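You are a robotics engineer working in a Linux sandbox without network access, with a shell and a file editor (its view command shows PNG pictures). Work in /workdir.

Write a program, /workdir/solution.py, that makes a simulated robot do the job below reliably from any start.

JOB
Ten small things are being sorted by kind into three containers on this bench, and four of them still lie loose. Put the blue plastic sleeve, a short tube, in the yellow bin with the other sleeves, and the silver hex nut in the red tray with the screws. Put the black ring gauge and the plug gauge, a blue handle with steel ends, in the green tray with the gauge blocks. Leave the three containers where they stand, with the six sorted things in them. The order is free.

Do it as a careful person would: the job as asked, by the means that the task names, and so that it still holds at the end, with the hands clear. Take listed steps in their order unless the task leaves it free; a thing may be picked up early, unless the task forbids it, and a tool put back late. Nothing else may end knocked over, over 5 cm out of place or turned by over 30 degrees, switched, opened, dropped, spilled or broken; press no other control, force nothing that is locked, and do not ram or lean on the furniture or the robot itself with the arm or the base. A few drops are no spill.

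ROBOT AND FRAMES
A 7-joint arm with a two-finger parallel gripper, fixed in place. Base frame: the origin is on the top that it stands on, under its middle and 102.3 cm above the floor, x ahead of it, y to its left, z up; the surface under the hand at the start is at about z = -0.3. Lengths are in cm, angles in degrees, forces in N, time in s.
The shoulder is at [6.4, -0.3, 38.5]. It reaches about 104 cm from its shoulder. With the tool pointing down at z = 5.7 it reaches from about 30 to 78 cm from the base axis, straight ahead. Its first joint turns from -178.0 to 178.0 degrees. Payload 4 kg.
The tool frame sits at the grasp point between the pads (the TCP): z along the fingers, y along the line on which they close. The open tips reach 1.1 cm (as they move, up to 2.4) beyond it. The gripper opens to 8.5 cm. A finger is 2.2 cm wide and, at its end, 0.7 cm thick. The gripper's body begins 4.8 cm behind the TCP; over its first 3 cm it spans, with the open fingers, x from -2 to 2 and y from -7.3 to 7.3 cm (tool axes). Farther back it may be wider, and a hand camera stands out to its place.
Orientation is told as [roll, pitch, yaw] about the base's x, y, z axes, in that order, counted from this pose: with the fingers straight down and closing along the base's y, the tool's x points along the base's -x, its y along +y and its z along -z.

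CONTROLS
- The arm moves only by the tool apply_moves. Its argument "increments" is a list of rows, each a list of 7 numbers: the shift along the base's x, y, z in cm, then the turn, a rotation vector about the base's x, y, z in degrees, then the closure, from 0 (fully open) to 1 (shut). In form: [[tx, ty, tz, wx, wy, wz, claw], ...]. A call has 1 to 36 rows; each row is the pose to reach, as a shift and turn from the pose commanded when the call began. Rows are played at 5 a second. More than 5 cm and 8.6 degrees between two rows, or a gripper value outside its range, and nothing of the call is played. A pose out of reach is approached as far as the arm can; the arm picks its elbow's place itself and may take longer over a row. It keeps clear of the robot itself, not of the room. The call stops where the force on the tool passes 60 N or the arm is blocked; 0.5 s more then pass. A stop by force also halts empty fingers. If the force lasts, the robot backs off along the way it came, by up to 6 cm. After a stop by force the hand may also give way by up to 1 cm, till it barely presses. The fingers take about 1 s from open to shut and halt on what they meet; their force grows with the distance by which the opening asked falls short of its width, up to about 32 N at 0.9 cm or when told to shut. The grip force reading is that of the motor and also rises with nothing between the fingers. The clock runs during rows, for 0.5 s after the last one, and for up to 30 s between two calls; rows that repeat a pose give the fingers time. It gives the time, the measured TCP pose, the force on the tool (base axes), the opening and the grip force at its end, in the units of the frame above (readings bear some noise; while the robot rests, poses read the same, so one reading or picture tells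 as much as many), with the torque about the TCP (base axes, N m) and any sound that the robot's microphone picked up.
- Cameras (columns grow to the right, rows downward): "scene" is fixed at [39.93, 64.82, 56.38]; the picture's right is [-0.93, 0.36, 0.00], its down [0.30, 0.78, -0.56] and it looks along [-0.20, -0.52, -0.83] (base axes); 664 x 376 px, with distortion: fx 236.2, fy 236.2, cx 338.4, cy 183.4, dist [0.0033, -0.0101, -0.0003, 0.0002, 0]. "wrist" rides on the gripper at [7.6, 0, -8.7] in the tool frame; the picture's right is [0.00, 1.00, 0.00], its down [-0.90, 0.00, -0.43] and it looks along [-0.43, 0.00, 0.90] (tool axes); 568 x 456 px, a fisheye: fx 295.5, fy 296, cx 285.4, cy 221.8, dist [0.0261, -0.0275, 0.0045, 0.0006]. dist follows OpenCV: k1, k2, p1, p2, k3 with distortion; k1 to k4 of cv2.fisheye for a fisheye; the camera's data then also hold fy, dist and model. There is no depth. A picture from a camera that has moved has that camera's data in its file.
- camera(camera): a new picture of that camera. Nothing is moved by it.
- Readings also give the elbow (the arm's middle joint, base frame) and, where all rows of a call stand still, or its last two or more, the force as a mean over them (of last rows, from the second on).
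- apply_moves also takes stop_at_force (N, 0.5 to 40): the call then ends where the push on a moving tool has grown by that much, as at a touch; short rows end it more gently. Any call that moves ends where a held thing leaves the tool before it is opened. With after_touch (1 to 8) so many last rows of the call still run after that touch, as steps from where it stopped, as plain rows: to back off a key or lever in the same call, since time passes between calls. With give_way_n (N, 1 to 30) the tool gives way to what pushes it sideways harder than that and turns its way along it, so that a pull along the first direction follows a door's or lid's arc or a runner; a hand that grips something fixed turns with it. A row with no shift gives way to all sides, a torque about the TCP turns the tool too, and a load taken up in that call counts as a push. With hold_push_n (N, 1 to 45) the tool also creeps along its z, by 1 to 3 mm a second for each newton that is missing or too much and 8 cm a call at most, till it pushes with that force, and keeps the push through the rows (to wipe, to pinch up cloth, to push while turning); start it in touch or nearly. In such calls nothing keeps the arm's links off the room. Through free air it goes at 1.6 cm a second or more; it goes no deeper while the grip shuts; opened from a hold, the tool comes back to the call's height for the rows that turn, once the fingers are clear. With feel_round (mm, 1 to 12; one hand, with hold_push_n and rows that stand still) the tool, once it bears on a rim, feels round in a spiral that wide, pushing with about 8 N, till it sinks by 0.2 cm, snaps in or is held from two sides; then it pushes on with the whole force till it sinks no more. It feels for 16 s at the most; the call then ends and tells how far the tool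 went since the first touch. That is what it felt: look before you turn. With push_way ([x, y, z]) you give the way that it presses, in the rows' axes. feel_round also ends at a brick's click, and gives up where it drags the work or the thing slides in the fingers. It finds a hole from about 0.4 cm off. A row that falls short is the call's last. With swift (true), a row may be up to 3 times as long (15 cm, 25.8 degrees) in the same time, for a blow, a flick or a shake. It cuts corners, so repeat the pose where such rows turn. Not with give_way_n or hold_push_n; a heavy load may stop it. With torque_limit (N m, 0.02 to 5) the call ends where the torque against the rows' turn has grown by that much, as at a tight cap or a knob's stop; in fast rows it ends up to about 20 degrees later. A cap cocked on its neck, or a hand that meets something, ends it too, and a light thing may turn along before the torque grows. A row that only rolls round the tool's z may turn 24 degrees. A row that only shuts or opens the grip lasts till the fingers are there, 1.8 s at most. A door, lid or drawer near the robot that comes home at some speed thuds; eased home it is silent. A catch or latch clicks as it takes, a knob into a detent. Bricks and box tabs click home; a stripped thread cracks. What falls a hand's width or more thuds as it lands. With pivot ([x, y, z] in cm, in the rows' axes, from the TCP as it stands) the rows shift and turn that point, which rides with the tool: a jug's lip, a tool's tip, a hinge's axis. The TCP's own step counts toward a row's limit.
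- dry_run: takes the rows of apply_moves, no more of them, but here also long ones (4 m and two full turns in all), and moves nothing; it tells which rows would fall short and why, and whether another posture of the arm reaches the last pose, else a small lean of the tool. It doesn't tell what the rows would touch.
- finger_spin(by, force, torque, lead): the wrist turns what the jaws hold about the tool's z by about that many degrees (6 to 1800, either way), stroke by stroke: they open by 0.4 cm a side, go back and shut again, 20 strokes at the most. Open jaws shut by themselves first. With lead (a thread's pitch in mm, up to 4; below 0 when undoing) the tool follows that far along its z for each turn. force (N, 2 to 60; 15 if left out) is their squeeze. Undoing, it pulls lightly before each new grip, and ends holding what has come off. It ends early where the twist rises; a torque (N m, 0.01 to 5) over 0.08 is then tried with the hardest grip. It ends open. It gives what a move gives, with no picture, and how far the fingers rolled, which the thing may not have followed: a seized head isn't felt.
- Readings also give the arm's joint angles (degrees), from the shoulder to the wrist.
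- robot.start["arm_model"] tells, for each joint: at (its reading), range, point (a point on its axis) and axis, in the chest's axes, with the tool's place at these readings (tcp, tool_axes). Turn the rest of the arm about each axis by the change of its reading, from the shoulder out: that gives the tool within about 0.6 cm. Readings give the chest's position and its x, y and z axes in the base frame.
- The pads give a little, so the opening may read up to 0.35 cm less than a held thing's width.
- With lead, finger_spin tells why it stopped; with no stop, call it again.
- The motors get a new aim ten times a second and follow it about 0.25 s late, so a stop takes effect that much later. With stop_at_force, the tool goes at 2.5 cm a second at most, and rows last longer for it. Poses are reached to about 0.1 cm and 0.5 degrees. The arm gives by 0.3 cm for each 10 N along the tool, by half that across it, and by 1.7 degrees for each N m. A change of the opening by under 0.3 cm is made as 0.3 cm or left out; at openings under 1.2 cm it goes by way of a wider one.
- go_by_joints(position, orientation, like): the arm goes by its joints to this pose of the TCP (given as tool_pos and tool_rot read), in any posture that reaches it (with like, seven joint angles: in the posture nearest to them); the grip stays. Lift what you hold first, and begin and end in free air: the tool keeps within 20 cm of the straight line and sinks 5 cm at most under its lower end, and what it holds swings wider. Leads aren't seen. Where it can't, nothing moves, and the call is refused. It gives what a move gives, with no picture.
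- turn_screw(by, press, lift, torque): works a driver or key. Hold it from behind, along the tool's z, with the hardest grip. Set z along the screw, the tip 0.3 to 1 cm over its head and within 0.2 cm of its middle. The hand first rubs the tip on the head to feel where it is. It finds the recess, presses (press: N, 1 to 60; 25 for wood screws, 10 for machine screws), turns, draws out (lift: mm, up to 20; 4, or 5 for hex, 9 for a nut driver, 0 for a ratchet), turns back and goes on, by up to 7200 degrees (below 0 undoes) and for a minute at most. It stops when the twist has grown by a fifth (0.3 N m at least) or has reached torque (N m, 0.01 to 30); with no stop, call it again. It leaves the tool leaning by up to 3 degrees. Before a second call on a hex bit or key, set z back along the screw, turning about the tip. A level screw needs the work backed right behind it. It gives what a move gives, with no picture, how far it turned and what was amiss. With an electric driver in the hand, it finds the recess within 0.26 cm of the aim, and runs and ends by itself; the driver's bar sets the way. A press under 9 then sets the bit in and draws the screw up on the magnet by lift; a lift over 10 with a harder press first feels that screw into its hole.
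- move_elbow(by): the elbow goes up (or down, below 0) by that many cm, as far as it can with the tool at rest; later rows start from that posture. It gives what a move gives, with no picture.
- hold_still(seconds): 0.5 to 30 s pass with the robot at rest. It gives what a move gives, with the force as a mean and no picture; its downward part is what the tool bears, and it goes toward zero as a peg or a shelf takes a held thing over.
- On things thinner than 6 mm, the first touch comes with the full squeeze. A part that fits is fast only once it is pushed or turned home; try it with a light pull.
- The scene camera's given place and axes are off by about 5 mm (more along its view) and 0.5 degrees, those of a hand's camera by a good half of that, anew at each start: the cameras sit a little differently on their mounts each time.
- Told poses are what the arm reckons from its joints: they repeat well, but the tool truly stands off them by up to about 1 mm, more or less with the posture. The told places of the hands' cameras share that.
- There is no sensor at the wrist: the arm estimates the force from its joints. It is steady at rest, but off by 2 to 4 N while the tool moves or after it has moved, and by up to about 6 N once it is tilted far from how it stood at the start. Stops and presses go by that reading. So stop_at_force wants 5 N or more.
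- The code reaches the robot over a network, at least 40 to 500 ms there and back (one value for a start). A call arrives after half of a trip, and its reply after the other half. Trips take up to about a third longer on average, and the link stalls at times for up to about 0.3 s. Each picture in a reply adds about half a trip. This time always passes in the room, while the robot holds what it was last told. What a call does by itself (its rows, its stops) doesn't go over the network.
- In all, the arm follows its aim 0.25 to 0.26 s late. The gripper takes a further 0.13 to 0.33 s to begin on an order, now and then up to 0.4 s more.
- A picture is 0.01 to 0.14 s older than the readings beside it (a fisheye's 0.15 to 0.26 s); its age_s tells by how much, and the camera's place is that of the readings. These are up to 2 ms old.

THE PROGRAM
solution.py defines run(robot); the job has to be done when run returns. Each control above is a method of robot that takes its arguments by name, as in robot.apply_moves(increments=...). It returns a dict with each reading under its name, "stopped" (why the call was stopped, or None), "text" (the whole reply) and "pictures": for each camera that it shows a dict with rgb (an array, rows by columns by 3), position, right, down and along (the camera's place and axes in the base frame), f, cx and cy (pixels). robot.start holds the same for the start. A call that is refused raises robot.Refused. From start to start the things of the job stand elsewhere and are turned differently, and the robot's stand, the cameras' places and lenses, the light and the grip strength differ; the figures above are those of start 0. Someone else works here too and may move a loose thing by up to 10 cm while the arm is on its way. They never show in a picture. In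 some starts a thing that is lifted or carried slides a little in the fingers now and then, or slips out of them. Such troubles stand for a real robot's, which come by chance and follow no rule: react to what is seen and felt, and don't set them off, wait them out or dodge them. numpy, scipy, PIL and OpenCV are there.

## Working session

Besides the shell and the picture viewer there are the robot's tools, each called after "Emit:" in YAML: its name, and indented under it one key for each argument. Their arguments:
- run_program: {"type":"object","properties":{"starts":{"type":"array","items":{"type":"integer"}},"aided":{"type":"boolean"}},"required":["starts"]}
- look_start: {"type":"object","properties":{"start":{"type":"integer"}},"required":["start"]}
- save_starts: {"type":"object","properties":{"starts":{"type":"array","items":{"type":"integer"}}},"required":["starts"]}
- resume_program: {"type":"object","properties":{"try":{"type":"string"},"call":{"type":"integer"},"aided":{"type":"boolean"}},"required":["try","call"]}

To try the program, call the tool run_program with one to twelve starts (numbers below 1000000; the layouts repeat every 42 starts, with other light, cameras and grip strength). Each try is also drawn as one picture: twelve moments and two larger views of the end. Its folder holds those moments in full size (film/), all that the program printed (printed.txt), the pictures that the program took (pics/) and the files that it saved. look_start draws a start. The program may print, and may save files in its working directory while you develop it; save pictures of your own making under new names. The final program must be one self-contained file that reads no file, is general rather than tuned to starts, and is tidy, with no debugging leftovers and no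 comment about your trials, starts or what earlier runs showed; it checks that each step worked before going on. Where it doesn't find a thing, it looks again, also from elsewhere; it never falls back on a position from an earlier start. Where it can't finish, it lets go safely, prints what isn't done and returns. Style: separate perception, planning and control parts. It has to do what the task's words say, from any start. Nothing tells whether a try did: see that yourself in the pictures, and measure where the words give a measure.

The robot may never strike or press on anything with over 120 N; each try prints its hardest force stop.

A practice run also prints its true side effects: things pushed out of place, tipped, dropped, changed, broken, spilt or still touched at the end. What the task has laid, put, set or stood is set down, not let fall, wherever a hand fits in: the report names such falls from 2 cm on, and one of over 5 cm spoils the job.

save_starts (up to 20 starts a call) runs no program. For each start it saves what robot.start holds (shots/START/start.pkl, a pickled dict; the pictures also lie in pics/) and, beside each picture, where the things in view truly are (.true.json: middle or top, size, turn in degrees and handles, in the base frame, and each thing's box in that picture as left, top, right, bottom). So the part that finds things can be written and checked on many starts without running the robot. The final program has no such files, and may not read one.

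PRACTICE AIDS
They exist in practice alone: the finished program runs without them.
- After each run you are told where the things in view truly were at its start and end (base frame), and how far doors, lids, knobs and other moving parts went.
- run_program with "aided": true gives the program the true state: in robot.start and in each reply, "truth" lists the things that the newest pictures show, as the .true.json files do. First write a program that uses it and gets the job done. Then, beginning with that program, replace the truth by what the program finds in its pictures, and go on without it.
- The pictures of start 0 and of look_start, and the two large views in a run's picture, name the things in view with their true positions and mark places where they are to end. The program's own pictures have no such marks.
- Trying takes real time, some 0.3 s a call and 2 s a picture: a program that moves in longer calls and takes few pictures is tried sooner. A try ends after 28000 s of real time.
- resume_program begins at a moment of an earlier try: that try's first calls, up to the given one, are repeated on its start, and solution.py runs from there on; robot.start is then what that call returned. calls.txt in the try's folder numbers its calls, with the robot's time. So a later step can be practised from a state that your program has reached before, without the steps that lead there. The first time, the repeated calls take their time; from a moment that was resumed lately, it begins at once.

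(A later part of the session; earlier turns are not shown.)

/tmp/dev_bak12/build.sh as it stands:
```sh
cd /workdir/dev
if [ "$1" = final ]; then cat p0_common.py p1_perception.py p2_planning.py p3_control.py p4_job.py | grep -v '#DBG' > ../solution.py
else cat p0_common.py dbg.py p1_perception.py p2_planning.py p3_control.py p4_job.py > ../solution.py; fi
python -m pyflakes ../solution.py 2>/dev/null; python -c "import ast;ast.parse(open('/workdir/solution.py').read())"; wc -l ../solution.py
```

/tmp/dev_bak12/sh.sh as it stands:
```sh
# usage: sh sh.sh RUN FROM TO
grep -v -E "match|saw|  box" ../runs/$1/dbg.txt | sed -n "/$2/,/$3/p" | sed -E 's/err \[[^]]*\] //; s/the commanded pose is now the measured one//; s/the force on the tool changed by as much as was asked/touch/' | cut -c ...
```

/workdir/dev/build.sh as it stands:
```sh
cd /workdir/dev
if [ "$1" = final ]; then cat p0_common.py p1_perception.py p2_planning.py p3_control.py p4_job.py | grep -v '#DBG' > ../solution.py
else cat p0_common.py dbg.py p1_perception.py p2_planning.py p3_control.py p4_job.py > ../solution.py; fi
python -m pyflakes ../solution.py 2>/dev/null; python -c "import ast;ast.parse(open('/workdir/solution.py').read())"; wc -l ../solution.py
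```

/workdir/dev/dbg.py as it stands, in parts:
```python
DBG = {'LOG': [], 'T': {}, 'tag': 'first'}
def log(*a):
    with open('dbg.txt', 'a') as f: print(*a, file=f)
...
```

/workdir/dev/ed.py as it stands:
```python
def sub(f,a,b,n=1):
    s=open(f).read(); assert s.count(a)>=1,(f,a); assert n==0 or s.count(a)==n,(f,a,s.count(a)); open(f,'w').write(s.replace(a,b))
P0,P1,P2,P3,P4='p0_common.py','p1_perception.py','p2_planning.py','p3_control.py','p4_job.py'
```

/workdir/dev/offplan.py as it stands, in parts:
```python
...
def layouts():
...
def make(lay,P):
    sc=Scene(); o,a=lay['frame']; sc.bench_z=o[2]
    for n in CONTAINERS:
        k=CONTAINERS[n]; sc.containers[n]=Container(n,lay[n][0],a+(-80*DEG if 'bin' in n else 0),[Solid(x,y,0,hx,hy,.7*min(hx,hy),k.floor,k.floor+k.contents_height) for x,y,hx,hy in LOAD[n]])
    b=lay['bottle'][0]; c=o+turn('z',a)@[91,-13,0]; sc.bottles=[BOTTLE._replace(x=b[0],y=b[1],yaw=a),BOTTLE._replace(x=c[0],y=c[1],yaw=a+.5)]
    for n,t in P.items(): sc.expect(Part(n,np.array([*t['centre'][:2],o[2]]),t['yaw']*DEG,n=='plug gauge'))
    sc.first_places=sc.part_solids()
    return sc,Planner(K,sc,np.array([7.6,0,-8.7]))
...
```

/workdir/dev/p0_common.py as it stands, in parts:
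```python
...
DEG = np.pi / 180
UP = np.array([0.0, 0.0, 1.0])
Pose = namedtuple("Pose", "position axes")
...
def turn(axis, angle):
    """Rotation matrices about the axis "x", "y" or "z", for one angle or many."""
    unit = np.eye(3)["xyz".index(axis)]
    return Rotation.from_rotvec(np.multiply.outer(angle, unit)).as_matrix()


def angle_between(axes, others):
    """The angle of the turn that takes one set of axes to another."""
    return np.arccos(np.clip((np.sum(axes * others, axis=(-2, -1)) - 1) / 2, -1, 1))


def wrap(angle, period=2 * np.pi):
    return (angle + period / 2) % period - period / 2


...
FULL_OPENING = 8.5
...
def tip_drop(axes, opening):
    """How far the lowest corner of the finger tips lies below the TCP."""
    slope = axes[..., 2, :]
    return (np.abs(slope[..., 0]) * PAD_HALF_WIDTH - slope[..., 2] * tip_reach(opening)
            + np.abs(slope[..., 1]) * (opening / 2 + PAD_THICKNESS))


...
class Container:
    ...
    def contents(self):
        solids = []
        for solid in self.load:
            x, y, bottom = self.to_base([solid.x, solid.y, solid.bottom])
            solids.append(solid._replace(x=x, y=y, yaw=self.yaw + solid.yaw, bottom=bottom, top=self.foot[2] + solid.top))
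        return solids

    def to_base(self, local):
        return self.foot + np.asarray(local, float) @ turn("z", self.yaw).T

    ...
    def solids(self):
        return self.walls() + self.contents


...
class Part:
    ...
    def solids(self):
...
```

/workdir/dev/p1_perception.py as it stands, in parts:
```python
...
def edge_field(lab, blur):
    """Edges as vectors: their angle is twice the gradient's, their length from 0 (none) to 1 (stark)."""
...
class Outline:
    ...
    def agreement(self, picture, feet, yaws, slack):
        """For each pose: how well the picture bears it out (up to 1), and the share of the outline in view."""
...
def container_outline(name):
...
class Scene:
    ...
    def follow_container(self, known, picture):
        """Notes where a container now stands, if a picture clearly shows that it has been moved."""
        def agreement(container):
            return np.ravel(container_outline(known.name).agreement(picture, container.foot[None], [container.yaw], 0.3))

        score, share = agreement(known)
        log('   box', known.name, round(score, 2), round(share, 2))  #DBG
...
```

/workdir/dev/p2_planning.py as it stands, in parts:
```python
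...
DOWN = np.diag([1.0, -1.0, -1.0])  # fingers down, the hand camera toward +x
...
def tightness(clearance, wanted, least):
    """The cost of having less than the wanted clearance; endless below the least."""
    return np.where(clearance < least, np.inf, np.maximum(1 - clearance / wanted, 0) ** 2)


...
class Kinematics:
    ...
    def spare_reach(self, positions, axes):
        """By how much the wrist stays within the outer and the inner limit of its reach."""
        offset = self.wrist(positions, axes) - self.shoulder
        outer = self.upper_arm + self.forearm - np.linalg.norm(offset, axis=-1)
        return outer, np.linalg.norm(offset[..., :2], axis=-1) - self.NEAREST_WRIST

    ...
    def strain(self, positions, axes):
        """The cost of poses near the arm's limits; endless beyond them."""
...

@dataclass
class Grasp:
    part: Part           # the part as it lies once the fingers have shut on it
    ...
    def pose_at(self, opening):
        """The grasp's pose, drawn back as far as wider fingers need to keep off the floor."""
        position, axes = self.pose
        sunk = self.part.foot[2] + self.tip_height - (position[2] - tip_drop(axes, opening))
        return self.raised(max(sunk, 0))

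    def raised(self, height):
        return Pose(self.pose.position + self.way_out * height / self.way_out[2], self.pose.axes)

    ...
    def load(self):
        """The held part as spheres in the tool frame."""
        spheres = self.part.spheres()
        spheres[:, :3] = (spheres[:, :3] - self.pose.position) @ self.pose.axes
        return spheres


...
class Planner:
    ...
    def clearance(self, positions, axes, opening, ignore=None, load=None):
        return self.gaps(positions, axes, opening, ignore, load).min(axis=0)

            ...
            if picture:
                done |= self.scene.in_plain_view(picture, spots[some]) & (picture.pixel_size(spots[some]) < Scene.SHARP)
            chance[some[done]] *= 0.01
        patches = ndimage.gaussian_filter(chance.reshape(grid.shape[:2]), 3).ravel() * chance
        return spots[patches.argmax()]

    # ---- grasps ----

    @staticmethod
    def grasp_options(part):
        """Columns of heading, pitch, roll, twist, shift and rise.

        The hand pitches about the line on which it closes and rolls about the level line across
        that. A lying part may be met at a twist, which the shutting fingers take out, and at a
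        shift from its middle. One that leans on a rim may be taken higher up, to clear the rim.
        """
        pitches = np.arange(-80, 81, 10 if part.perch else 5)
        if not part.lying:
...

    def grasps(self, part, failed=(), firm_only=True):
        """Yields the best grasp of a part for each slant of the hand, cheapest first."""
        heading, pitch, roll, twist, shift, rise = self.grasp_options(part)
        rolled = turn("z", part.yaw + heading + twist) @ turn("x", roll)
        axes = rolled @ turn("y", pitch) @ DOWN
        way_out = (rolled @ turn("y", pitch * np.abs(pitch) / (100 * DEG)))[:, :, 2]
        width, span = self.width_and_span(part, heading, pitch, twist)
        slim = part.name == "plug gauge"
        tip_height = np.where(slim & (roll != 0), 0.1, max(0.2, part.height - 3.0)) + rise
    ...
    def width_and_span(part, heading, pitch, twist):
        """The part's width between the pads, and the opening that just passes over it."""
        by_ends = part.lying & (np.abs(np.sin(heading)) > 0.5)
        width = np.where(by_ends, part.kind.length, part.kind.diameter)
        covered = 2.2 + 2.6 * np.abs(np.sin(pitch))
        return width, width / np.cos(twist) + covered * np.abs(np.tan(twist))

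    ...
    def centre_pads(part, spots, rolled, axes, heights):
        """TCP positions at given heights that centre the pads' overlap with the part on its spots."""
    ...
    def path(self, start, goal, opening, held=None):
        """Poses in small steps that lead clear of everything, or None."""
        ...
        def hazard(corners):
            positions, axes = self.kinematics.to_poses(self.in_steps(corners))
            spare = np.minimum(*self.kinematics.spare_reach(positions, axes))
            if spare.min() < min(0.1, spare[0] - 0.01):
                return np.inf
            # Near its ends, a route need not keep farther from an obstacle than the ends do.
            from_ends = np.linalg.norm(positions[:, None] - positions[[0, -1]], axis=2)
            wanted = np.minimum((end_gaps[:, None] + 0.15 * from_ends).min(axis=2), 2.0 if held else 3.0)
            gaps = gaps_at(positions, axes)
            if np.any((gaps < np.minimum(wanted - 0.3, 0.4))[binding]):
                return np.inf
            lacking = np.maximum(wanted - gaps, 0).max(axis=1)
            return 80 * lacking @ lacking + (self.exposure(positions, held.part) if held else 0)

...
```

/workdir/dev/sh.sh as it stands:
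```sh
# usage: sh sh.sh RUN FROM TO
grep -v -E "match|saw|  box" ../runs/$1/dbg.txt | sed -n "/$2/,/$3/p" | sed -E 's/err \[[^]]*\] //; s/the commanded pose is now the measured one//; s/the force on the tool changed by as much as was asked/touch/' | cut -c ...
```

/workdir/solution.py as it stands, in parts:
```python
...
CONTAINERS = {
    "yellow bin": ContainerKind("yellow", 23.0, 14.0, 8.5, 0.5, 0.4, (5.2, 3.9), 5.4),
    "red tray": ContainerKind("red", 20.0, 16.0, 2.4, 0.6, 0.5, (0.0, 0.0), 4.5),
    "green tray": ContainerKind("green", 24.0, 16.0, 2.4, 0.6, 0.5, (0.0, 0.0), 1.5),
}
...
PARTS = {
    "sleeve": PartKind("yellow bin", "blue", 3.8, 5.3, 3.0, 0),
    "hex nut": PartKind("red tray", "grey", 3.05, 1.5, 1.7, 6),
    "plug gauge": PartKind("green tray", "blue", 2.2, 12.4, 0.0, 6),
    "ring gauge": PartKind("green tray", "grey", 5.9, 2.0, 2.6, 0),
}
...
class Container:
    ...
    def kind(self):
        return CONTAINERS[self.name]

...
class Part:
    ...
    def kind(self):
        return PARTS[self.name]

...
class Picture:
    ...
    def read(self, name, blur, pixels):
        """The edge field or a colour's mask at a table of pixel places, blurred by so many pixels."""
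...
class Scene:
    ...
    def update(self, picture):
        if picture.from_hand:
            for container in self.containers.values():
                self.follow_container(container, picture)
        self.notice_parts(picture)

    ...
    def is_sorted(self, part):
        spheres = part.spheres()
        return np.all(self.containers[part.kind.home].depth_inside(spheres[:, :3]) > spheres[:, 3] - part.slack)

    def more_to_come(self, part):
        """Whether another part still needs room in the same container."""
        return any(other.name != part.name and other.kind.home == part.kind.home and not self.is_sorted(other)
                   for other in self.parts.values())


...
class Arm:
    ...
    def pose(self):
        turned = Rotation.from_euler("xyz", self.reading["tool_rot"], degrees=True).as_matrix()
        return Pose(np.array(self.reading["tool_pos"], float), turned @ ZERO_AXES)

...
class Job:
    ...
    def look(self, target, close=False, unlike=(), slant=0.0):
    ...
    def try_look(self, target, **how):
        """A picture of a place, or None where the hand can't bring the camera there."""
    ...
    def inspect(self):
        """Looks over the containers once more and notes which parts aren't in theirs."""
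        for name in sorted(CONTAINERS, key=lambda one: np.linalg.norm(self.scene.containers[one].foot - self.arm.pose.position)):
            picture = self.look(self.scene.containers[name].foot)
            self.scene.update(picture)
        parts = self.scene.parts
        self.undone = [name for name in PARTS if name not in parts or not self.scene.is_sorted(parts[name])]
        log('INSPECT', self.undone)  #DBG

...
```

Emit:
run_program:
  starts: [103,108,109,110,111,113,85,88]
  aided: true

```text
start 103: the program ran to its end; ended at 313 s after 137 calls; force stops 0; side effects: none; picture: runs/015_start103/film.png
truly, at the start (base frame, cm): protective sleeve middle [7.5, 26.9, 1.9], turned 143.0 degrees; yellow parts bin top [24.7, 61.1, -0.3], turned -126.0 degrees; hex nut middle [4.6, 40.2, 0.0], turned -60.0 degrees; reject tray top [45.6, 39.6, -0.2], turned -136.0 degrees; ring gauge middle [33.9, 80.8, 0.3], turned 159.0 degrees; pass tray top [49.7, 75.6, -0.2], turned -136.0 degrees; spray bottle trigger middle [-1.2, 50.0, 21.8], turned to -0.0 degrees (shut 0.0, open 20.0); spray bottle middle [-3.8, 47.5, 12.8], turned -136.0 degrees; oil can middle [-26.4, 18.8, 8.6], turned -106.0 degrees
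truly, at the end (base frame, cm): protective sleeve middle [23.5, 59.6, 2.3], turned 173.0 degrees; yellow parts bin top [24.7, 61.1, -0.3], turned -126.0 degrees; hex nut middle [44.1, 38.2, 0.5], turned -21.0 degrees; reject tray top [45.6, 39.6, -0.2], turned -136.0 degrees; ring gauge middle [45.4, 75.6, 0.8], turned -142.0 degrees; pass tray top [49.7, 75.6, -0.2], turned -136.0 degrees; plug gauge middle [48.2, 71.9, 0.7], turned -151.0 degrees; reject tray middle [45.6, 39.6, 0.5], turned -136.0 degrees; cap screw middle [52.0, 40.9, 2.0], turned -136.0 degrees; cap screw middle [46.2, 46.3, 0.8], turned -136.0 degrees; protective sleeve middle [30.4, 57.0, 2.3], turned -136.0 degrees; parts bin middle [24.7, 61.1, 3.5], turned -126.0 degrees
truly, parts that move: spray bottle trigger turns from 0 (shut) to 20 (open) degrees: -0 at the start, -0 to -0 on the way, -0 at the end
The plug gauge: the move was stopped: stopped in row 4: the held thing left the tool; the commanded pose is now the measured one.
The ring gauge: the fingers shut to 4.5 cm, not to its width.

start 108: the program ran to its end; ended at 310 s after 151 calls; force stops 0; side effects: none; picture: runs/015_start108/film.png
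truly, at the start (base frame, cm): protective sleeve middle [47.3, -32.1, 2.1], turned 33.0 degrees; yellow parts bin top [31.2, -30.3, -0.2], turned 12.0 degrees; hex nut middle [57.5, -8.3, 0.2], turned -62.0 degrees; reject tray top [30.3, -0.4, -0.1], turned 2.0 degrees; ring gauge middle [16.0, -44.7, 0.4], turned 10.0 degrees; pass tray top [3.0, -24.2, -0.1], turned 2.0 degrees; plug gauge middle [0.7, -45.2, 0.4], turned -30.0 degrees; protective sleeve middle [32.6, -37.2, 2.5], turned 2.0 degrees; parts bin middle [31.2, -30.3, 3.7], turned 12.0 degrees; spray bottle trigger middle [57.8, -39.6, 22.0], turned to -0.0 degrees (shut 0.0, open 20.0); protective sleeve middle [29.8, -23.5, 2.5], turned 2.0 degrees; pass tray middle [3.0, -24.2, 0.6], turned 2.0 degrees
truly, at the end (base frame, cm): protective sleeve middle [30.2, -30.5, 2.5], turned 67.0 degrees; yellow parts bin top [31.2, -30.3, -0.2], turned 12.0 degrees; hex nut middle [35.1, -1.2, 0.7], turned -62.0 degrees; reject tray top [30.3, -0.4, -0.1], turned 2.0 degrees; ring gauge middle [1.9, -22.2, 0.9], turned 44.0 degrees; pass tray top [3.0, -24.2, -0.1], turned 2.0 degrees; plug gauge middle [7.8, -24.6, 0.9], turned -124.0 degrees; cap screw middle [24.7, 3.0, 2.1], turned 2.0 degrees; cap screw middle [25.4, -4.9, 0.9], turned 2.0 degrees; reject tray middle [30.3, -0.4, 0.6], turned 2.0 degrees; protective sleeve middle [29.8, -23.5, 2.5], turned 2.0 degrees; parts bin middle [31.2, -30.3, 3.7], turned 12.0 degrees
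truly, parts that move: spray bottle trigger turns from 0 (shut) to 20 (open) degrees: -0 at the start, -0 to -0 on the way, -0 at the end
The sleeve: it no longer lies where it was seen.
The sleeve: the move was stopped: stopped in row 6: the held thing left the tool; the commanded pose is now the measured one.
The plug gauge: the move was stopped: stopped in row 11: the held thing left the tool; the commanded pose is now the measured one.
The plug gauge: it no longer lies where it was seen.

start 109: the program ran to its end; ended at 212 s after 107 calls; force stops 0; side effects: none; picture: runs/015_start109/film.png
truly, at the start (base frame, cm): protective sleeve middle [32.1, 5.3, 2.5], turned -30.0 degrees; yellow parts bin top [52.5, 14.2, 0.2], turned -175.0 degrees; hex nut middle [38.4, 3.8, 0.6], turned 122.0 degrees; reject tray top [49.9, -15.7, 0.3], turned 175.0 degrees; ring gauge middle [70.4, 28.6, 0.8], turned -58.0 degrees; pass tray top [79.8, 4.8, 0.3], turned 175.0 degrees; plug gauge middle [82.6, 24.8, 0.8], turned -174.0 degrees; spray bottle trigger middle [27.0, 26.4, 22.3], turned to -0.0 degrees (shut 0.0, open 20.0); spray bottle middle [23.4, 26.7, 13.3], turned 175.0 degrees; protective sleeve middle [51.8, 21.1, 2.9], turned 175.0 degrees; parts bin middle [52.5, 14.2, 4.1], turned -175.0 degrees; protective sleeve middle [53.1, 7.2, 2.9], turned 175.0 degrees
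truly, at the end (base frame, cm): protective sleeve middle [51.4, 14.0, 2.9], turned -80.0 degrees; yellow parts bin top [52.5, 14.2, 0.2], turned -175.0 degrees; hex nut middle [47.6, -13.7, 1.1], turned 171.0 degrees; reject tray top [49.9, -15.7, 0.3], turned 175.0 degrees; ring gauge middle [80.6, 2.7, 1.3], turned -129.0 degrees; pass tray top [79.8, 4.8, 0.3], turned 175.0 degrees; plug gauge middle [76.2, 7.3, 1.3], turned -132.0 degrees; reject tray middle [49.9, -15.7, 1.0], turned 175.0 degrees; cap screw middle [55.1, -19.7, 2.5], turned 175.0 degrees; cap screw middle [55.4, -11.8, 1.3], turned 175.0 degrees; protective sleeve middle [53.1, 7.2, 2.9], turned 175.0 degrees; parts bin middle [52.5, 14.2, 4.1], turned -175.0 degrees; spray bottle trigger middle [27.0, 26.4, 22.3], turned to -0.0 degrees (shut 0.0, open 20.0)
truly, parts that move: spray bottle trigger turns from 0 (shut) to 20 (open) degrees: -0 at the start, -0 to -0 on the way, -0 at the end
The hex nut: the move was stopped: stopped in row 8: the held thing left the tool; the commanded pose is now the measured one.
The plug gauge: it didn't come up with the hand.

start 110: the program ran to its end; ended at 272 s after 145 calls; force stops 0; side effects: none; picture: runs/015_start110/film.png
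truly, at the start (base frame, cm): protective sleeve middle [29.0, -10.7, 1.8], turned 56.0 degrees; yellow parts bin top [52.9, -25.9, -0.5], turned 149.0 degrees; hex nut middle [8.4, -32.7, -0.1], turned 97.0 degrees; reject tray top [33.2, -48.6, -0.4], turned 139.0 degrees; ring gauge middle [72.0, -33.4, 0.1], turned 42.0 degrees; pass tray top [69.4, -49.6, -0.4], turned 139.0 degrees; plug gauge middle [91.6, -42.9, 0.1], turned 21.0 degrees; spray bottle trigger middle [39.5, -1.2, 21.6], turned to -0.0 degrees (shut 0.0, open 20.0); protective sleeve middle [49.3, -31.9, 2.2], turned 139.0 degrees; parts bin middle [52.9, -25.9, 3.4], turned 149.0 degrees; protective sleeve middle [56.4, -19.9, 2.2], turned 139.0 degrees; spray bottle middle [36.8, 1.2, 12.6], turned 139.0 degrees; cap screw middle [39.9, -48.6, 0.6], turned 139.0 degrees; reject tray middle [33.2, -48.6, 0.3], turned 139.0 degrees; cap screw middle [35.1, -54.9, 1.8], turned 139.0 degrees
truly, at the end (base frame, cm): protective sleeve middle [53.2, -25.8, 2.2], turned -51.0 degrees; yellow parts bin top [52.9, -25.9, -0.5], turned 149.0 degrees; hex nut middle [32.7, -47.9, 0.4], turned 151.0 degrees; reject tray top [33.2, -48.6, -0.4], turned 139.0 degrees; ring gauge middle [71.9, -48.7, 0.6], turned 142.0 degrees; pass tray top [69.4, -49.6, -0.4], turned 139.0 degrees; plug gauge middle [65.8, -50.1, 0.6], turned -55.0 degrees; reject tray middle [33.2, -48.6, 0.3], turned 139.0 degrees; cap screw middle [35.1, -54.9, 1.8], turned 139.0 degrees; cap screw middle [39.9, -48.6, 0.6], turned 139.0 degrees; protective sleeve middle [49.3, -31.9, 2.2], turned 139.0 degrees; parts bin middle [52.9, -25.9, 3.4], turned 149.0 degrees
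truly, parts that move: spray bottle trigger turns from 0 (shut) to 20 (open) degrees: -0 at the start, -0 to -0 on the way, -0 at the end
The sleeve: the move was stopped: stopped in row 9: the held thing left the tool; the commanded pose is now the measured one.
The hex nut: the move was stopped: stopped in row 6: the held thing left the tool; the commanded pose is now the measured one.
The plug gauge: the move was stopped: stopped in row 6: the held thing left the tool; the commanded pose is now the measured one.

start 111: the program ran to its end; ended at 229 s after 117 calls; force stops 0; side effects: none; picture: runs/015_start111/film.png
truly, at the start (base frame, cm): protective sleeve middle [21.6, 20.5, 2.4], turned -20.0 degrees; yellow parts bin top [58.2, 32.9, 0.2], turned -171.0 degrees; hex nut middle [40.0, 6.6, 0.5], turned 33.0 degrees; reject tray top [57.6, 2.9, 0.3], turned 179.0 degrees; ring gauge middle [76.8, 47.8, 0.8], turned -97.0 degrees; pass tray top [86.0, 25.4, 0.3], turned 179.0 degrees; plug gauge middle [94.7, 38.4, 0.7], turned -22.0 degrees; cap screw middle [63.1, -0.7, 2.5], turned 179.0 degrees; reject tray middle [57.6, 2.9, 1.0], turned 179.0 degrees; cap screw middle [62.8, 7.2, 1.3], turned 179.0 degrees
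truly, at the end (base frame, cm): protective sleeve middle [57.3, 32.8, 2.8], turned -110.0 degrees; yellow parts bin top [58.2, 32.9, 0.2], turned -171.0 degrees; hex nut middle [56.6, 3.8, 1.0], turned 13.0 degrees; reject tray top [57.6, 2.9, 0.3], turned 179.0 degrees; ring gauge middle [87.3, 27.4, 1.3], turned -88.0 degrees; pass tray top [86.0, 25.4, 0.3], turned 179.0 degrees; plug gauge middle [82.6, 24.5, 1.2], turned -37.0 degrees; reject tray middle [57.6, 2.9, 1.0], turned 179.0 degrees; cap screw middle [63.1, -0.7, 2.5], turned 179.0 degrees; cap screw middle [62.8, 7.2, 1.3], turned 179.0 degrees; protective sleeve middle [59.2, 26.0, 2.8], turned 179.0 degrees; parts bin middle [58.2, 32.9, 4.0], turned -171.0 degrees
truly, parts that move: spray bottle trigger turns from 0 (shut) to 20 (open) degrees: -0 at the start, -0 to -0 on the way, -0 at the end

start 113: the program ran to its end; ended at 252 s after 114 calls; force stops 0; side effects: none; picture: runs/015_start113/film.png
truly, at the start (base frame, cm): protective sleeve middle [31.7, 27.9, 1.8], turned 0.0 degrees; yellow parts bin top [62.2, 25.8, -0.5], turned -171.0 degrees; hex nut middle [23.5, 16.0, -0.1], turned -115.0 degrees; reject tray top [61.9, -4.2, -0.4], turned 179.0 degrees; ring gauge middle [85.8, 38.7, 0.1], turned 38.0 degrees; pass tray top [90.1, 18.5, -0.4], turned 179.0 degrees; plug gauge middle [93.2, 37.3, 0.1], turned -85.0 degrees; protective sleeve middle [63.3, 18.8, 2.2], turned 179.0 degrees; spray bottle trigger middle [36.0, 36.0, 21.6], turned to -0.0 degrees (shut 0.0, open 20.0); parts bin middle [62.2, 25.8, 3.4], turned -171.0 degrees; cap screw middle [67.0, 0.1, 0.6], turned 179.0 degrees; reject tray middle [61.9, -4.2, 0.3], turned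 179.0 degrees; protective sleeve middle [61.0, 32.7, 2.2], turned 179.0 degrees; cap screw middle [67.3, -7.8, 1.8], turned 179.0 degrees; spray bottle middle [32.3, 36.0, 12.6], turned 179.0 degrees
truly, at the end (base frame, cm): protective sleeve middle [62.2, 25.8, 2.2], turned 40.0 degrees; yellow parts bin top [62.2, 25.8, -0.5], turned -171.0 degrees; hex nut middle [59.9, -4.1, 0.4], turned -175.0 degrees; reject tray top [61.9, -4.2, -0.4], turned 179.0 degrees; ring gauge middle [84.2, 18.6, 0.6], turned -2.0 degrees; pass tray top [90.1, 18.5, -0.4], turned 179.0 degrees; plug gauge middle [92.0, 16.3, 0.6], turned -158.0 degrees; reject tray middle [61.9, -4.2, 0.3], turned 179.0 degrees; cap screw middle [67.3, -7.8, 1.8], turned 179.0 degrees; cap screw middle [67.0, 0.1, 0.6], turned 179.0 degrees; protective sleeve middle [63.3, 18.9, 2.2], turned 179.0 degrees; parts bin middle [62.2, 25.8, 3.4], turned -171.0 degrees
truly, parts that move: spray bottle trigger turns from 0 (shut) to 20 (open) degrees: -0 at the start, -0 to -0 on the way, -0 at the end
The plug gauge: the move was stopped: stopped in row 3: the held thing left the tool; the commanded pose is now the measured one.

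start 85: the program ran to its end; ended at 190 s after 101 calls; force stops 0; side effects: none; picture: runs/015_start85/film.png
truly, at the start (base frame, cm): protective sleeve middle [43.2, -14.1, 2.5], turned -135.0 degrees; yellow parts bin top [27.2, -33.1, 0.2], turned 5.0 degrees; hex nut middle [66.9, -13.5, 0.6], turned -126.0 degrees; reject tray top [30.0, -3.2, 0.3], turned -5.0 degrees; ring gauge middle [9.4, -51.7, 0.8], turned -36.0 degrees; pass tray top [0.0, -23.5, 0.3], turned -5.0 degrees; plug gauge middle [-1.0, -40.2, 0.8], turned 80.0 degrees; spray bottle trigger middle [52.4, -45.6, 22.3], turned to -0.0 degrees (shut 0.0, open 20.0); reject tray middle [30.0, -3.2, 1.0], turned -5.0 degrees; cap screw middle [24.9, 0.8, 2.5], turned -5.0 degrees
truly, at the end (base frame, cm): protective sleeve middle [27.1, -32.0, 2.9], turned -156.0 degrees; yellow parts bin top [27.2, -33.1, 0.2], turned 5.0 degrees; hex nut middle [34.9, -3.7, 1.1], turned -126.0 degrees; reject tray top [30.0, -3.2, 0.3], turned -5.0 degrees; ring gauge middle [-1.3, -25.4, 1.3], turned -76.0 degrees; pass tray top [0.0, -23.5, 0.3], turned -5.0 degrees; plug gauge middle [4.5, -23.6, 1.3], turned 121.0 degrees; cap screw middle [24.5, -7.1, 1.3], turned -5.0 degrees; cap screw middle [24.9, 0.8, 2.5], turned -5.0 degrees; reject tray middle [30.0, -3.2, 1.0], turned -5.0 degrees; protective sleeve middle [26.6, -26.1, 2.9], turned -5.0 degrees; parts bin middle [27.2, -33.1, 4.1], turned 5.0 degrees
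truly, parts that move: spray bottle trigger turns from 0 (shut) to 20 (open) degrees: -0 at the start, -0 to -0 on the way, -0 at the end
The plug gauge: it no longer lies where it was seen.

start 88: the program ran to its end; ended at 250 s after 129 calls; force stops 0; side effects: none; picture: runs/015_start88/film.png
truly, at the start (base frame, cm): protective sleeve middle [15.3, -7.7, 2.3], turned -127.0 degrees; yellow parts bin top [50.8, -24.8, 0.1], turned 150.0 degrees; hex nut middle [3.4, -18.1, 0.4], turned 98.0 degrees; reject tray top [31.4, -47.7, 0.2], turned 140.0 degrees; ring gauge middle [91.0, -36.6, 0.7], turned 139.0 degrees; pass tray top [67.7, -48.3, 0.2], turned 140.0 degrees; plug gauge middle [87.4, -25.2, 0.6], turned 119.0 degrees; spray bottle trigger middle [37.2, -0.2, 22.2], turned to -0.0 degrees (shut 0.0, open 20.0); protective sleeve middle [54.4, -18.8, 2.7], turned 140.0 degrees; parts bin middle [50.8, -24.8, 3.9], turned 150.0 degrees; protective sleeve middle [47.3, -30.9, 2.7], turned 140.0 degrees; spray bottle middle [34.5, 2.2, 13.1], turned 140.0 degrees; cap screw middle [38.1, -47.7, 1.1], turned 140.0 degrees; pass tray middle [67.7, -48.3, 0.9], turned 140.0 degrees; reject tray middle [31.4, -47.7, 0.9], turned 140.0 degrees
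truly, at the end (base frame, cm): protective sleeve middle [49.8, -22.9, 2.7], turned -112.0 degrees; yellow parts bin top [50.8, -24.8, 0.1], turned 150.0 degrees; hex nut middle [29.9, -46.3, 0.9], turned 136.0 degrees; reject tray top [31.4, -47.7, 0.2], turned 140.0 degrees; ring gauge middle [67.4, -50.4, 1.2], turned 71.0 degrees; pass tray top [67.7, -48.3, 0.2], turned 140.0 degrees; plug gauge middle [63.6, -45.8, 1.1], turned -168.0 degrees; reject tray middle [31.4, -47.7, 0.9], turned 140.0 degrees; cap screw middle [33.4, -53.9, 2.4], turned 140.0 degrees; cap screw middle [38.1, -47.7, 1.1], turned 140.0 degrees; protective sleeve middle [47.3, -30.9, 2.7], turned 140.0 degrees; parts bin middle [50.8, -24.8, 3.9], turned 150.0 degrees; spray bottle trigger middle [37.2, -0.2, 22.2], turned to -0.0 degrees (shut 0.0, open 20.0)
truly, parts that move: spray bottle trigger turns from 0 (shut) to 20 (open) degrees: -0 at the start, -0 to -0 on the way, -0 at the end
The hex nut: it no longer lies where it was seen.
The plug gauge: the move was stopped: stopped in row 5: the held thing left the tool; the commanded pose is now the measured one.
The plug gauge: it left the fingers on the way.
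The ring gauge: the move was stopped: stopped in row 5: the held thing left the tool; the commanded pose is now the measured one.
```

```bash
cd /workdir && diff <(sed -n '/^class Arm/,/^class Cameras/p' runs/010_start55/solution.py) <(sed -n '/^class Arm/,/^class Cameras/p' solution.py) | cut -c1-150; grep -n "follow(path\|LIFT), " runs/010_start55/solution.py solution.py | cut -c1-170; cd dev; for r in 015_start110 015_start109 014_start107; do grep -B2 -m1 "left the tool" ../runs/$r/dbg.txt | sed -E 's/err \[[^]]*\] //' | cut -c1-140; done; sh sh.sh 015_start103 "PLAN ring" "FAILED" | grep -v elbow | tail -12 | cut -c1-150; grep -E "PLAN|ERR ring|FAILED" ../runs/015_start103/dbg.txt | cut -c1-110
```

```text
72c72
<                         or Rotation.from_matrix(axes[ahead] @ axes[last].T).magnitude() > 8 * DEG):
---
>                         or angle_between(axes[ahead], axes[last]) > 8 * DEG):
78c78,79
<             if np.linalg.norm(self.pose.position - positions[-1]) > 1.0:
---
>             position, reached = self.pose
>             if np.linalg.norm(position - positions[-1]) > 1.0 or angle_between(reached, axes[-1]) > 5 * DEG:
runs/010_start55/solution.py:1707:            if self.arm.slide(grasp.raised(Planner.LIFT), 1.0) or not self.arm.holds_something:
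runs/010_start55/solution.py:1781:        self.arm.follow(path, 3.0 if self.held else 4.5)
solution.py:1797:            if self.arm.slide(grasp.raised(Planner.LIFT), 1.0) or not self.arm.holds_something:
solution.py:1877:        self.arm.follow(path, 3.0 if self.held else 4.5)
   mv t=83.0 n=3 [29.19, -10.87, 3.93] F [1.3, 0.4, 1.1] w 3.75/2.40 ff 26 [-26, 51, -2, 127, 10, 17, -6]  
   mv t=84.1 n=3 [29.4, -10.84, 6.87] F [0.3, 0.1, -1.2] w 3.75/2.40 ff 27 [-27, 46, -4, 128, 9, 22, -5]  
   mv t=86.5 n=17 [39.7, -17.54, 11.65] F [1.4, -0.3, -0.1] w 2.45/2.40 ff 0 [-33, 44, -3, 107, -3, 42, -18]  ['stopped in row 9: the held t
   mv t=107.4 n=3 [38.61, 3.63, 5.51] F [-0.6, -0.6, -1.9] w 3.09/1.65 ff 42 [6, 48, 8, 122, -32, 22, -5]  
   mv t=109.3 n=6 [37.41, -6.95, 5.43] F [1.6, 0.0, -0.7] w 3.09/1.65 ff 42 [-8, 47, 8, 122, -22, 20, 10]  
   mv t=111.7 n=8 [49.29, -14.53, 6.97] F [-1.5, -0.6, -1.0] w 1.65/1.65 ff 0 [-11, 53, 9, 94, -5, 42, 26]  ['stopped in row 8: the held thi
   mv t=109.3 n=3 [59.06, 47.82, 2.23] F [-0.3, -0.2, 0.9] w 3.07/1.65 ff 40 [41, 83, -6, 26, 6, 71, -12]  
   mv t=110.6 n=3 [59.04, 47.86, 5.09] F [0.2, 1.4, -1.9] w 3.07/1.65 ff 40 [41, 81, -6, 27, 6, 73, -12]  
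   mv t=112.8 n=16 [45.02, 36.79, 5.23] F [0.8, 0.2, -1.1] w 1.63/1.65 ff 0 [39, 57, -7, 88, 9, 35, -12]  ['stopped in row 8: the held thing
   mv t=298.2 n=5 [41.79, 69.09, 13.6] F [0.5, -0.3, 0.8] w 7.04/7.00 ff 0 [57, 64, -14, 57, 19, 36, -11]  
   mv t=299.9 n=2 [41.8, 69.09, 13.58] F [0.5, -0.4, 0.5] w 8.51/8.50 ff 0 [57, 64, -14, 57, 19, 36, -11]  
   PIC 25 wrist
ERR ring gauge [ 0.09  0.16 -0.06] 0 False 0 perch 0
   mv t=304.1 n=7 [43.6, 65.52, 35.66] F [0.8, -0.8, 1.2] w 8.51/8.50 ff 0 [54, 49, -16, 47, 15, 61, -7]  
   PIC 26 wrist
   mv t=308.0 n=6 [27.86, 57.53, 34.55] F [1.3, 1.1, 0.5] w 8.51/8.50 ff 0 [58, 50, -22, 43, 10, 91, -1]  
   PIC 27 wrist
   mv t=312.4 n=8 [40.54, 34.81, 34.28] F [-1.5, 0.6, -0.1] w 8.51/8.50 ff 0 [33, 26, -18, 87, 9, 64, -7]  
   PIC 28 wrist
INSPECT []
END t 312.4 cpu 43 pics 29 MB 260
PLAN sleeve [60.0, 15.0, 0.0, 0.0, 0.0, 6.2, 0.2]  place 2.09 [23.5 59.6 -0.4]
PLAN hex nut [10.0, 15.0, 0.0, 0.0, 0.0, 5.4, 0.3]  place 0.04 [44.2 38.3 -0.3]
PLAN plug gauge [0.0, -45.0, -30.0, -28.0, 0.0, 5.9, 7.0] DRAG place 7.65 [39.2 89.2 -0.8]
FAILED plug gauge the move was stopped: stopped in row 4: the held thing left the tool; the commanded pose is 
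PLAN plug gauge [0.0, -50.0, -20.0, -7.0, 0.0, 4.0, 2.9]  place 0.4 [48.9 72.2 -0.3]
ERR ring gauge [-0.02  0.11 -0.06] 0 False 0 perch 0
PLAN ring gauge [50.0, -40.0, -10.0, 0.0, 0.0, 8.3, 2.6]  place 2.79 [49.7 78.5 -0.3]
ERR ring gauge [ 0.01  0.14 -0.06] 0 False 0 perch 0
FAILED ring gauge the fingers shut to 4.5 cm, not to its width
ERR ring gauge [-0.07  0.13 -0.06] 0 False 0 perch 0
PLAN ring gauge [50.0, -25.0, -10.0, 0.0, 0.0, 8.3, 3.5]  place 5.3 [45.4 75.8 -0.3]
ERR ring gauge [ 0.11  0.13 -0.06] 0 False 0 perch 0
ERR ring gauge [ 0.09  0.16 -0.06] 0 False 0 perch 0
```

```bash
cd /workdir/dev; grep -B4 "FAILED ring" ../runs/015_start103/dbg.txt | cut -c1-190; python - <<'EOF'
import json,cv2,glob,os,numpy as np
D='../runs/015_start103'; LG=json.load(open(D+'/log.json')); fs=sorted(glob.glob(D+'/pics/*.png'),key=lambda f:(int(os.path.basename(f).split('_')[0]),f))[2:]
for k in range(21,26): print(k,LG[k]['tag'],[(t['centre'],t['tilt']) for t in LG[k]['truth'] if t['name']=='ring gauge'])
cv2.imwrite('m1.png',np.hstack([cv2.imread(fs[k])[40:400,80:490] for k in (22,23,25)]))
EOF
```

```text
   again [1.] 0.81 [0.07 0.07 0.  ] 0
ERR ring gauge [ 0.01  0.14 -0.06] 0 False 0 perch 0
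   mv t=250.8 n=11 [33.27, 80.73, 2.14] err [-0.01 -0.   -0.08] F [1.9, -2.9, 2.5] w 8.51/8.30 ff 0 [85, 86, 16, 35, 26, 33, -53] G 
   mv t=252.3 n=3 [33.24, 80.76, 2.29] err [-0.04  0.03  0.07] F [2.0, -3.4, 1.8] w 4.53/4.50 ff 0 [85, 86, 16, 35, 26, 33, -52]  
FAILED ring gauge the fingers shut to 4.5 cm, not to its width
21 hover [([33.9, 80.8, 0.3], 0)]
22 near [([29.0, 76.7, 0.3], 0)]
23 near [([29.0, 76.7, 0.3], 0)]
24 hover [([29.0, 76.7, 0.3], 0)]
25 near [([45.4, 75.6, 0.8], 0)]
```

View /workdir/dev/m1.png

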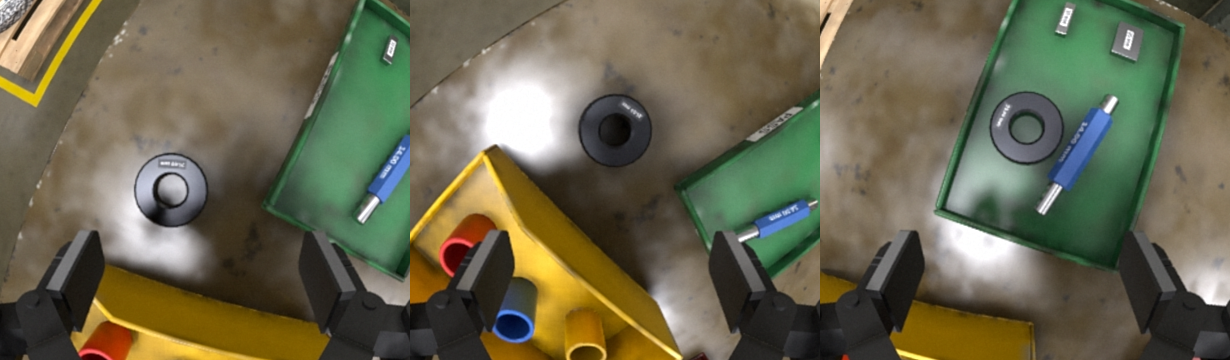

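```bash
cd /workdir/dev && python - <<'EOF'
exec(open('ed.py').read())
sub(P1,'''    def more_to_come(self, part):
        """Whether another part still needs room in the same container."""
        return any(other.name != part.name and other.kind.home == part.kind.home and not self.is_sorted(other)
                   for other in self.parts.values())
''','''    def unsorted(self):
        """The names of the parts that aren't known to lie in their containers."""
        parts = self.parts
        return [name for name in PARTS if name not in parts or not self.is_sorted(parts[name])]

    def more_to_come(self, part):
        """Whether another part still needs room in the same container."""
        return any(name != part.name and PARTS[name].home == part.kind.home for name in self.unsorted())
''')
sub(P4,'''        for name in sorted(CONTAINERS, key=lambda one: np.linalg.norm(self.scene.containers[one].foot - self.arm.pose.position)):
            picture = self.look(self.scene.containers[name].foot)
            self.scene.update(picture)
        parts = self.scene.parts
        self.undone = [name for name in PARTS if name not in parts or not self.scene.is_sorted(parts[name])]
''','''        places = [container.foot for container in self.scene.containers.values()]
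        for place in sorted(places, key=lambda one: np.linalg.norm(one - self.arm.pose.position)):
            picture = self.try_look(place)
            if picture:
                self.scene.update(picture)
        self.undone = self.scene.unsorted()
''')
EOF
sh build.sh final; awk 'length>120{print FILENAME": "FNR": "$0}' p*.py | grep -v '#DBG'; python - <<'EOF'
import ast,re
s=open('/workdir/solution.py').read(); t=ast.parse(s)
names=[n.name for n in ast.walk(t) if isinstance(n,(ast.FunctionDef,ast.ClassDef))]+re.findall(r'^\s*([A-Z_]{3,})\b',s,re.M)
print([n for n in set(names) if len(re.findall(r'\b'+n+r'\b',s))<2])
print([(n.name,n.end_lineno-n.lineno) for n in ast.walk(t) if isinstance(n,ast.FunctionDef) and n.end_lineno-n.lineno>28])
EOF
grep -n -i -E "dbg|log\(|truth" ../solution.py; python -m pycodestyle --max-line-length=120 ../solution.py 2>&1 | head
```

```text
1829 ../solution.py
p0_common.py: 177:             solids.append(solid._replace(x=x, y=y, yaw=self.yaw + solid.yaw, bottom=bottom, top=self.foot[2] + solid.top))
p1_perception.py: 146:             layer = edge_field(image, blur * scale) if name == "edges" else cv2.GaussianBlur(image, (0, 0), blur * scale)
p1_perception.py: 148:         return cv2.remap(self.layers[name, blur], np.float32((pixels + 0.5) * scale - 0.5), None, cv2.INTER_LINEAR) / 1000
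p1_perception.py: 446:             return np.ravel(container_outline(known.name).agreement(picture, container.foot[None], [container.yaw], 0.3))
p2_planning.py: 352:         close = [name for name in names if name in parts and np.linalg.norm(parts[name].foot - parts[names[0]].foot) < 11]
p2_planning.py: 474:         return Pose(positions[(room + np.minimum(np.minimum(*self.kinematics.spare_reach(positions, axes)), 0)).argmax()],
[]
[('grasps', 57), ('relocation', 29), ('path', 33)]
python3.13: No module named pycodestyle
```

```bash
cd /workdir/dev && cat > t17.py <<'EOF'
from offplan import *
L=layouts()
for s in (2,4,8,16,19,20,27,29):
    sc,pl=make(*L[s])
    for n in PARTS:
        for g in itertools.islice(pl.grasps(sc.parts[n],firm_only=False),3): print(s,n,g.pose.position.round(2),round(float(g.cost),3),round(float(g.opening),2),g.part.foot.round(2),round(g.part.yaw,2),g.firm)
EOF
sh build.sh; python t17.py > /tmp/a.txt; python - <<'EOF'
exec(open('ed.py').read())
s=open(P2).read()
a=s.index('    def grasps(self, part, failed=()'); b=s.index('    @staticmethod\n    def width_and_span')
s=s[:a]+'''    def grasp_table(self, part):
        """All the ways to grasp a part, with what they cost before obstacles are counted."""
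        heading, pitch, roll, twist, shift, rise = self.grasp_options(part)
        rolled = turn("z", part.yaw + heading + twist) @ turn("x", roll)
        axes = rolled @ turn("y", pitch) @ DOWN
        way_out = (rolled @ turn("y", pitch * np.abs(pitch) / (100 * DEG)))[:, :, 2]
        width, span = self.width_and_span(part, heading, pitch, twist)
        by_flats = (part.name == "plug gauge") & (roll != 0)  # the tips barely reach these, so they go in snugly
        tip_height = np.where(by_flats, 0.1, max(0.2, part.height - 3.0)) + rise
        drop = np.maximum(tip_drop(axes, width), tip_drop(axes, width + self.LAST_GAP))
        spots = part.middle + np.outer(shift, turn("z", part.yaw)[:, 0])
        positions = self.centre_pads(part, spots, rolled, axes, part.foot[2] + tip_height + drop)
        feet = spots - shift[:, None] * turn("z", part.yaw + twist)[:, :, 0] - UP * part.height / 2
        firm = (np.maximum(np.abs(roll), np.abs(twist)) < 25 * DEG) & (np.abs(shift) + np.abs(roll) / (20 * DEG) < 1.6)

        cost = (self.kinematics.strain(positions, axes) + (pitch / (45 * DEG)) ** 2 + (twist / (18 * DEG)) ** 2
                + np.abs(roll) / ((20 if part.lying else 6) * DEG) + np.abs(shift) / 2 + 3 * np.maximum(rise, 0))
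        if part.kind.sides and not part.lying:
            cost += 0.5 * (wrap(heading, 60 * DEG) / (30 * DEG)) ** 2
        if part.perch and not part.lying:
            cost += 4 * np.cos(part.yaw + heading - part.rim) ** 2  # only along the rim do its sides stay upright
        cost[span >= FULL_OPENING - 0.9] = np.inf
        DBG['cols'] = np.column_stack([heading / DEG, pitch / DEG, roll / DEG, twist / DEG, shift])  #DBG
        return GraspTable(feet, part.yaw + twist, positions, axes, np.column_stack([pitch, roll]), way_out,
                          width, span, tip_height, by_flats, firm, cost)

    def grasps(self, part, failed=(), firm_only=True):
        """Yields the best grasp of a part for each slant of the hand, cheapest first."""
        table = self.grasp_table(part)
        cols = DBG['cols']  #DBG
        cost = table.cost + sum(angle_between(table.axes, earlier.pose.axes) < 20 * DEG for earlier in failed)
        usable = np.isfinite(cost) & (table.firm | (not firm_only))
        # They queue by the room around the shut fingers; the way in is worked out for those that come first.
        queue, slants = [], set()
        for width in np.unique(table.width[usable]):
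            rows = np.flatnonzero(usable & (table.width == width))
            gaps = self.clearance(table.positions[rows], table.axes[rows], width + self.LAST_GAP, part.name)
            queue += [(total, row, None) for total, row in zip(cost[rows] + 6 * tightness(gaps, 2.0, 0.1), rows)]
        heapq.heapify(queue)
        while queue and np.isfinite(queue[0][0]):
            total, row, grasp = heapq.heappop(queue)
            one = GraspTable(*(column[row] for column in table))
            if (*one.slant, one.width) in slants:
                continue
            if grasp:
                slants.add((*one.slant, one.width))
                DBG['g', round(total, 6)] = np.round([*cols[row], grasp.opening, total], 1).tolist()  #DBG
                yield replace(grasp, cost=total)
                continue
            grasp = Grasp(replace(part, foot=one.feet, yaw=one.yaw), Pose(one.positions, one.axes), one.way_out,
                          one.width, one.span, one.tip_height, one.firm, cost[row])
            grasp = self.with_play(grasp, (1.3, 1.0) if one.by_flats else (2.4, 1.7, 1.1, 0.8))
            heapq.heappush(queue, (max(total, grasp.cost), row, grasp))

    def with_play(self, grasp, plays):
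        """A grasp widened by the play that best suits the room on the way in; the first is liked best."""
        options = []
        for play in plays:
            opening = min(grasp.opening + play, FULL_OPENING)
            way = np.linspace(grasp.pose_at(opening).position, grasp.raised(self.APPROACH).position, 6)
            gap = self.clearance(way, np.array([grasp.pose.axes] * len(way)), opening, grasp.part.name).min()
            cost = grasp.cost + 6 * tightness(gap, 2.0, 0.1) + 0.9 * (plays[0] - play) ** 2
            options.append(replace(grasp, opening=opening, cost=cost))
            if gap > 2.0 or gap < -1.0:
                break
        return min(options, key=lambda option: option.cost)

'''+s[b:]
open(P2,'w').write(s)
sub(P2,'''@dataclass
class Placement:''','''# Many grasps of one part, a row for each.
GraspTable = namedtuple("GraspTable", "foot yaw position axes slant way_out width span tip_height by_flats firm cost")


@dataclass
class Placement:''')
sub(P2,'table.positions[rows]','table.position[rows]'); sub(P2,'foot=one.feet, yaw=one.yaw), Pose(one.positions,','foot=one.foot, yaw=one.yaw), Pose(one.position,')
sub(P0,'''            x, y, bottom = self.to_base([solid.x, solid.y, solid.bottom])
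            solids.append(solid._replace(x=x, y=y, yaw=self.yaw + solid.yaw, bottom=bottom, top=self.foot[2] + solid.top))
''','''            x, y, z = self.to_base([solid.x, solid.y, 0])
            yaw = self.yaw + solid.yaw
            solids.append(solid._replace(x=x, y=y, yaw=yaw, bottom=z + solid.bottom, top=z + solid.top))
''')
sub(P1,'''            layer = edge_field(image, blur * scale) if name == "edges" else cv2.GaussianBlur(image, (0, 0), blur * scale)
            self.layers[name, blur] = np.int16(layer * 1000)
        return cv2.remap(self.layers[name, blur], np.float32((pixels + 0.5) * scale - 0.5), None, cv2.INTER_LINEAR) / 1000
''','''            sigma = blur * scale
            layer = edge_field(image, sigma) if name == "edges" else cv2.GaussianBlur(image, (0, 0), sigma)
            self.layers[name, blur] = np.int16(layer * 1000)
        places = np.float32((pixels + 0.5) * scale - 0.5)
        return cv2.remap(self.layers[name, blur], places, None, cv2.INTER_LINEAR) / 1000
''')
sub(P1,'''        def agreement(container):
            return np.ravel(container_outline(known.name).agreement(picture, container.foot[None], [container.yaw], 0.3))
''','''        def agreement(container):
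            outline = container_outline(container.name)
            return np.ravel(outline.agreement(picture, container.foot[None], [container.yaw], 0.3))
''')
sub(P2,'''        close = [name for name in names if name in parts and np.linalg.norm(parts[name].foot - parts[names[0]].foot) < 11]
''','''        place = parts[names[0]].foot
        close = [name for name in names if name in parts and np.linalg.norm(parts[name].foot - place) < 11]
''')
sub(P2,'''        return Pose(positions[(room + np.minimum(np.minimum(*self.kinematics.spare_reach(positions, axes)), 0)).argmax()],
                    pose.axes)
''','''        spare = np.minimum(*self.kinematics.spare_reach(positions, axes))
        return Pose(positions[(room + np.minimum(spare, 0)).argmax()], pose.axes)
''')
EOF
sh build.sh; python t17.py > /tmp/b.txt; wc -l /tmp/a.txt /tmp/b.txt; diff /tmp/a.txt /tmp/b.txt | head; awk 'length>120{print FILENAME": "FNR": "$0}' p*.py | grep -v '#DBG'; sh build.sh final
```

```text
1899 ../solution.py
1915 ../solution.py
   96 /tmp/a.txt
   96 /tmp/b.txt
  192 total
1843 ../solution.py
```

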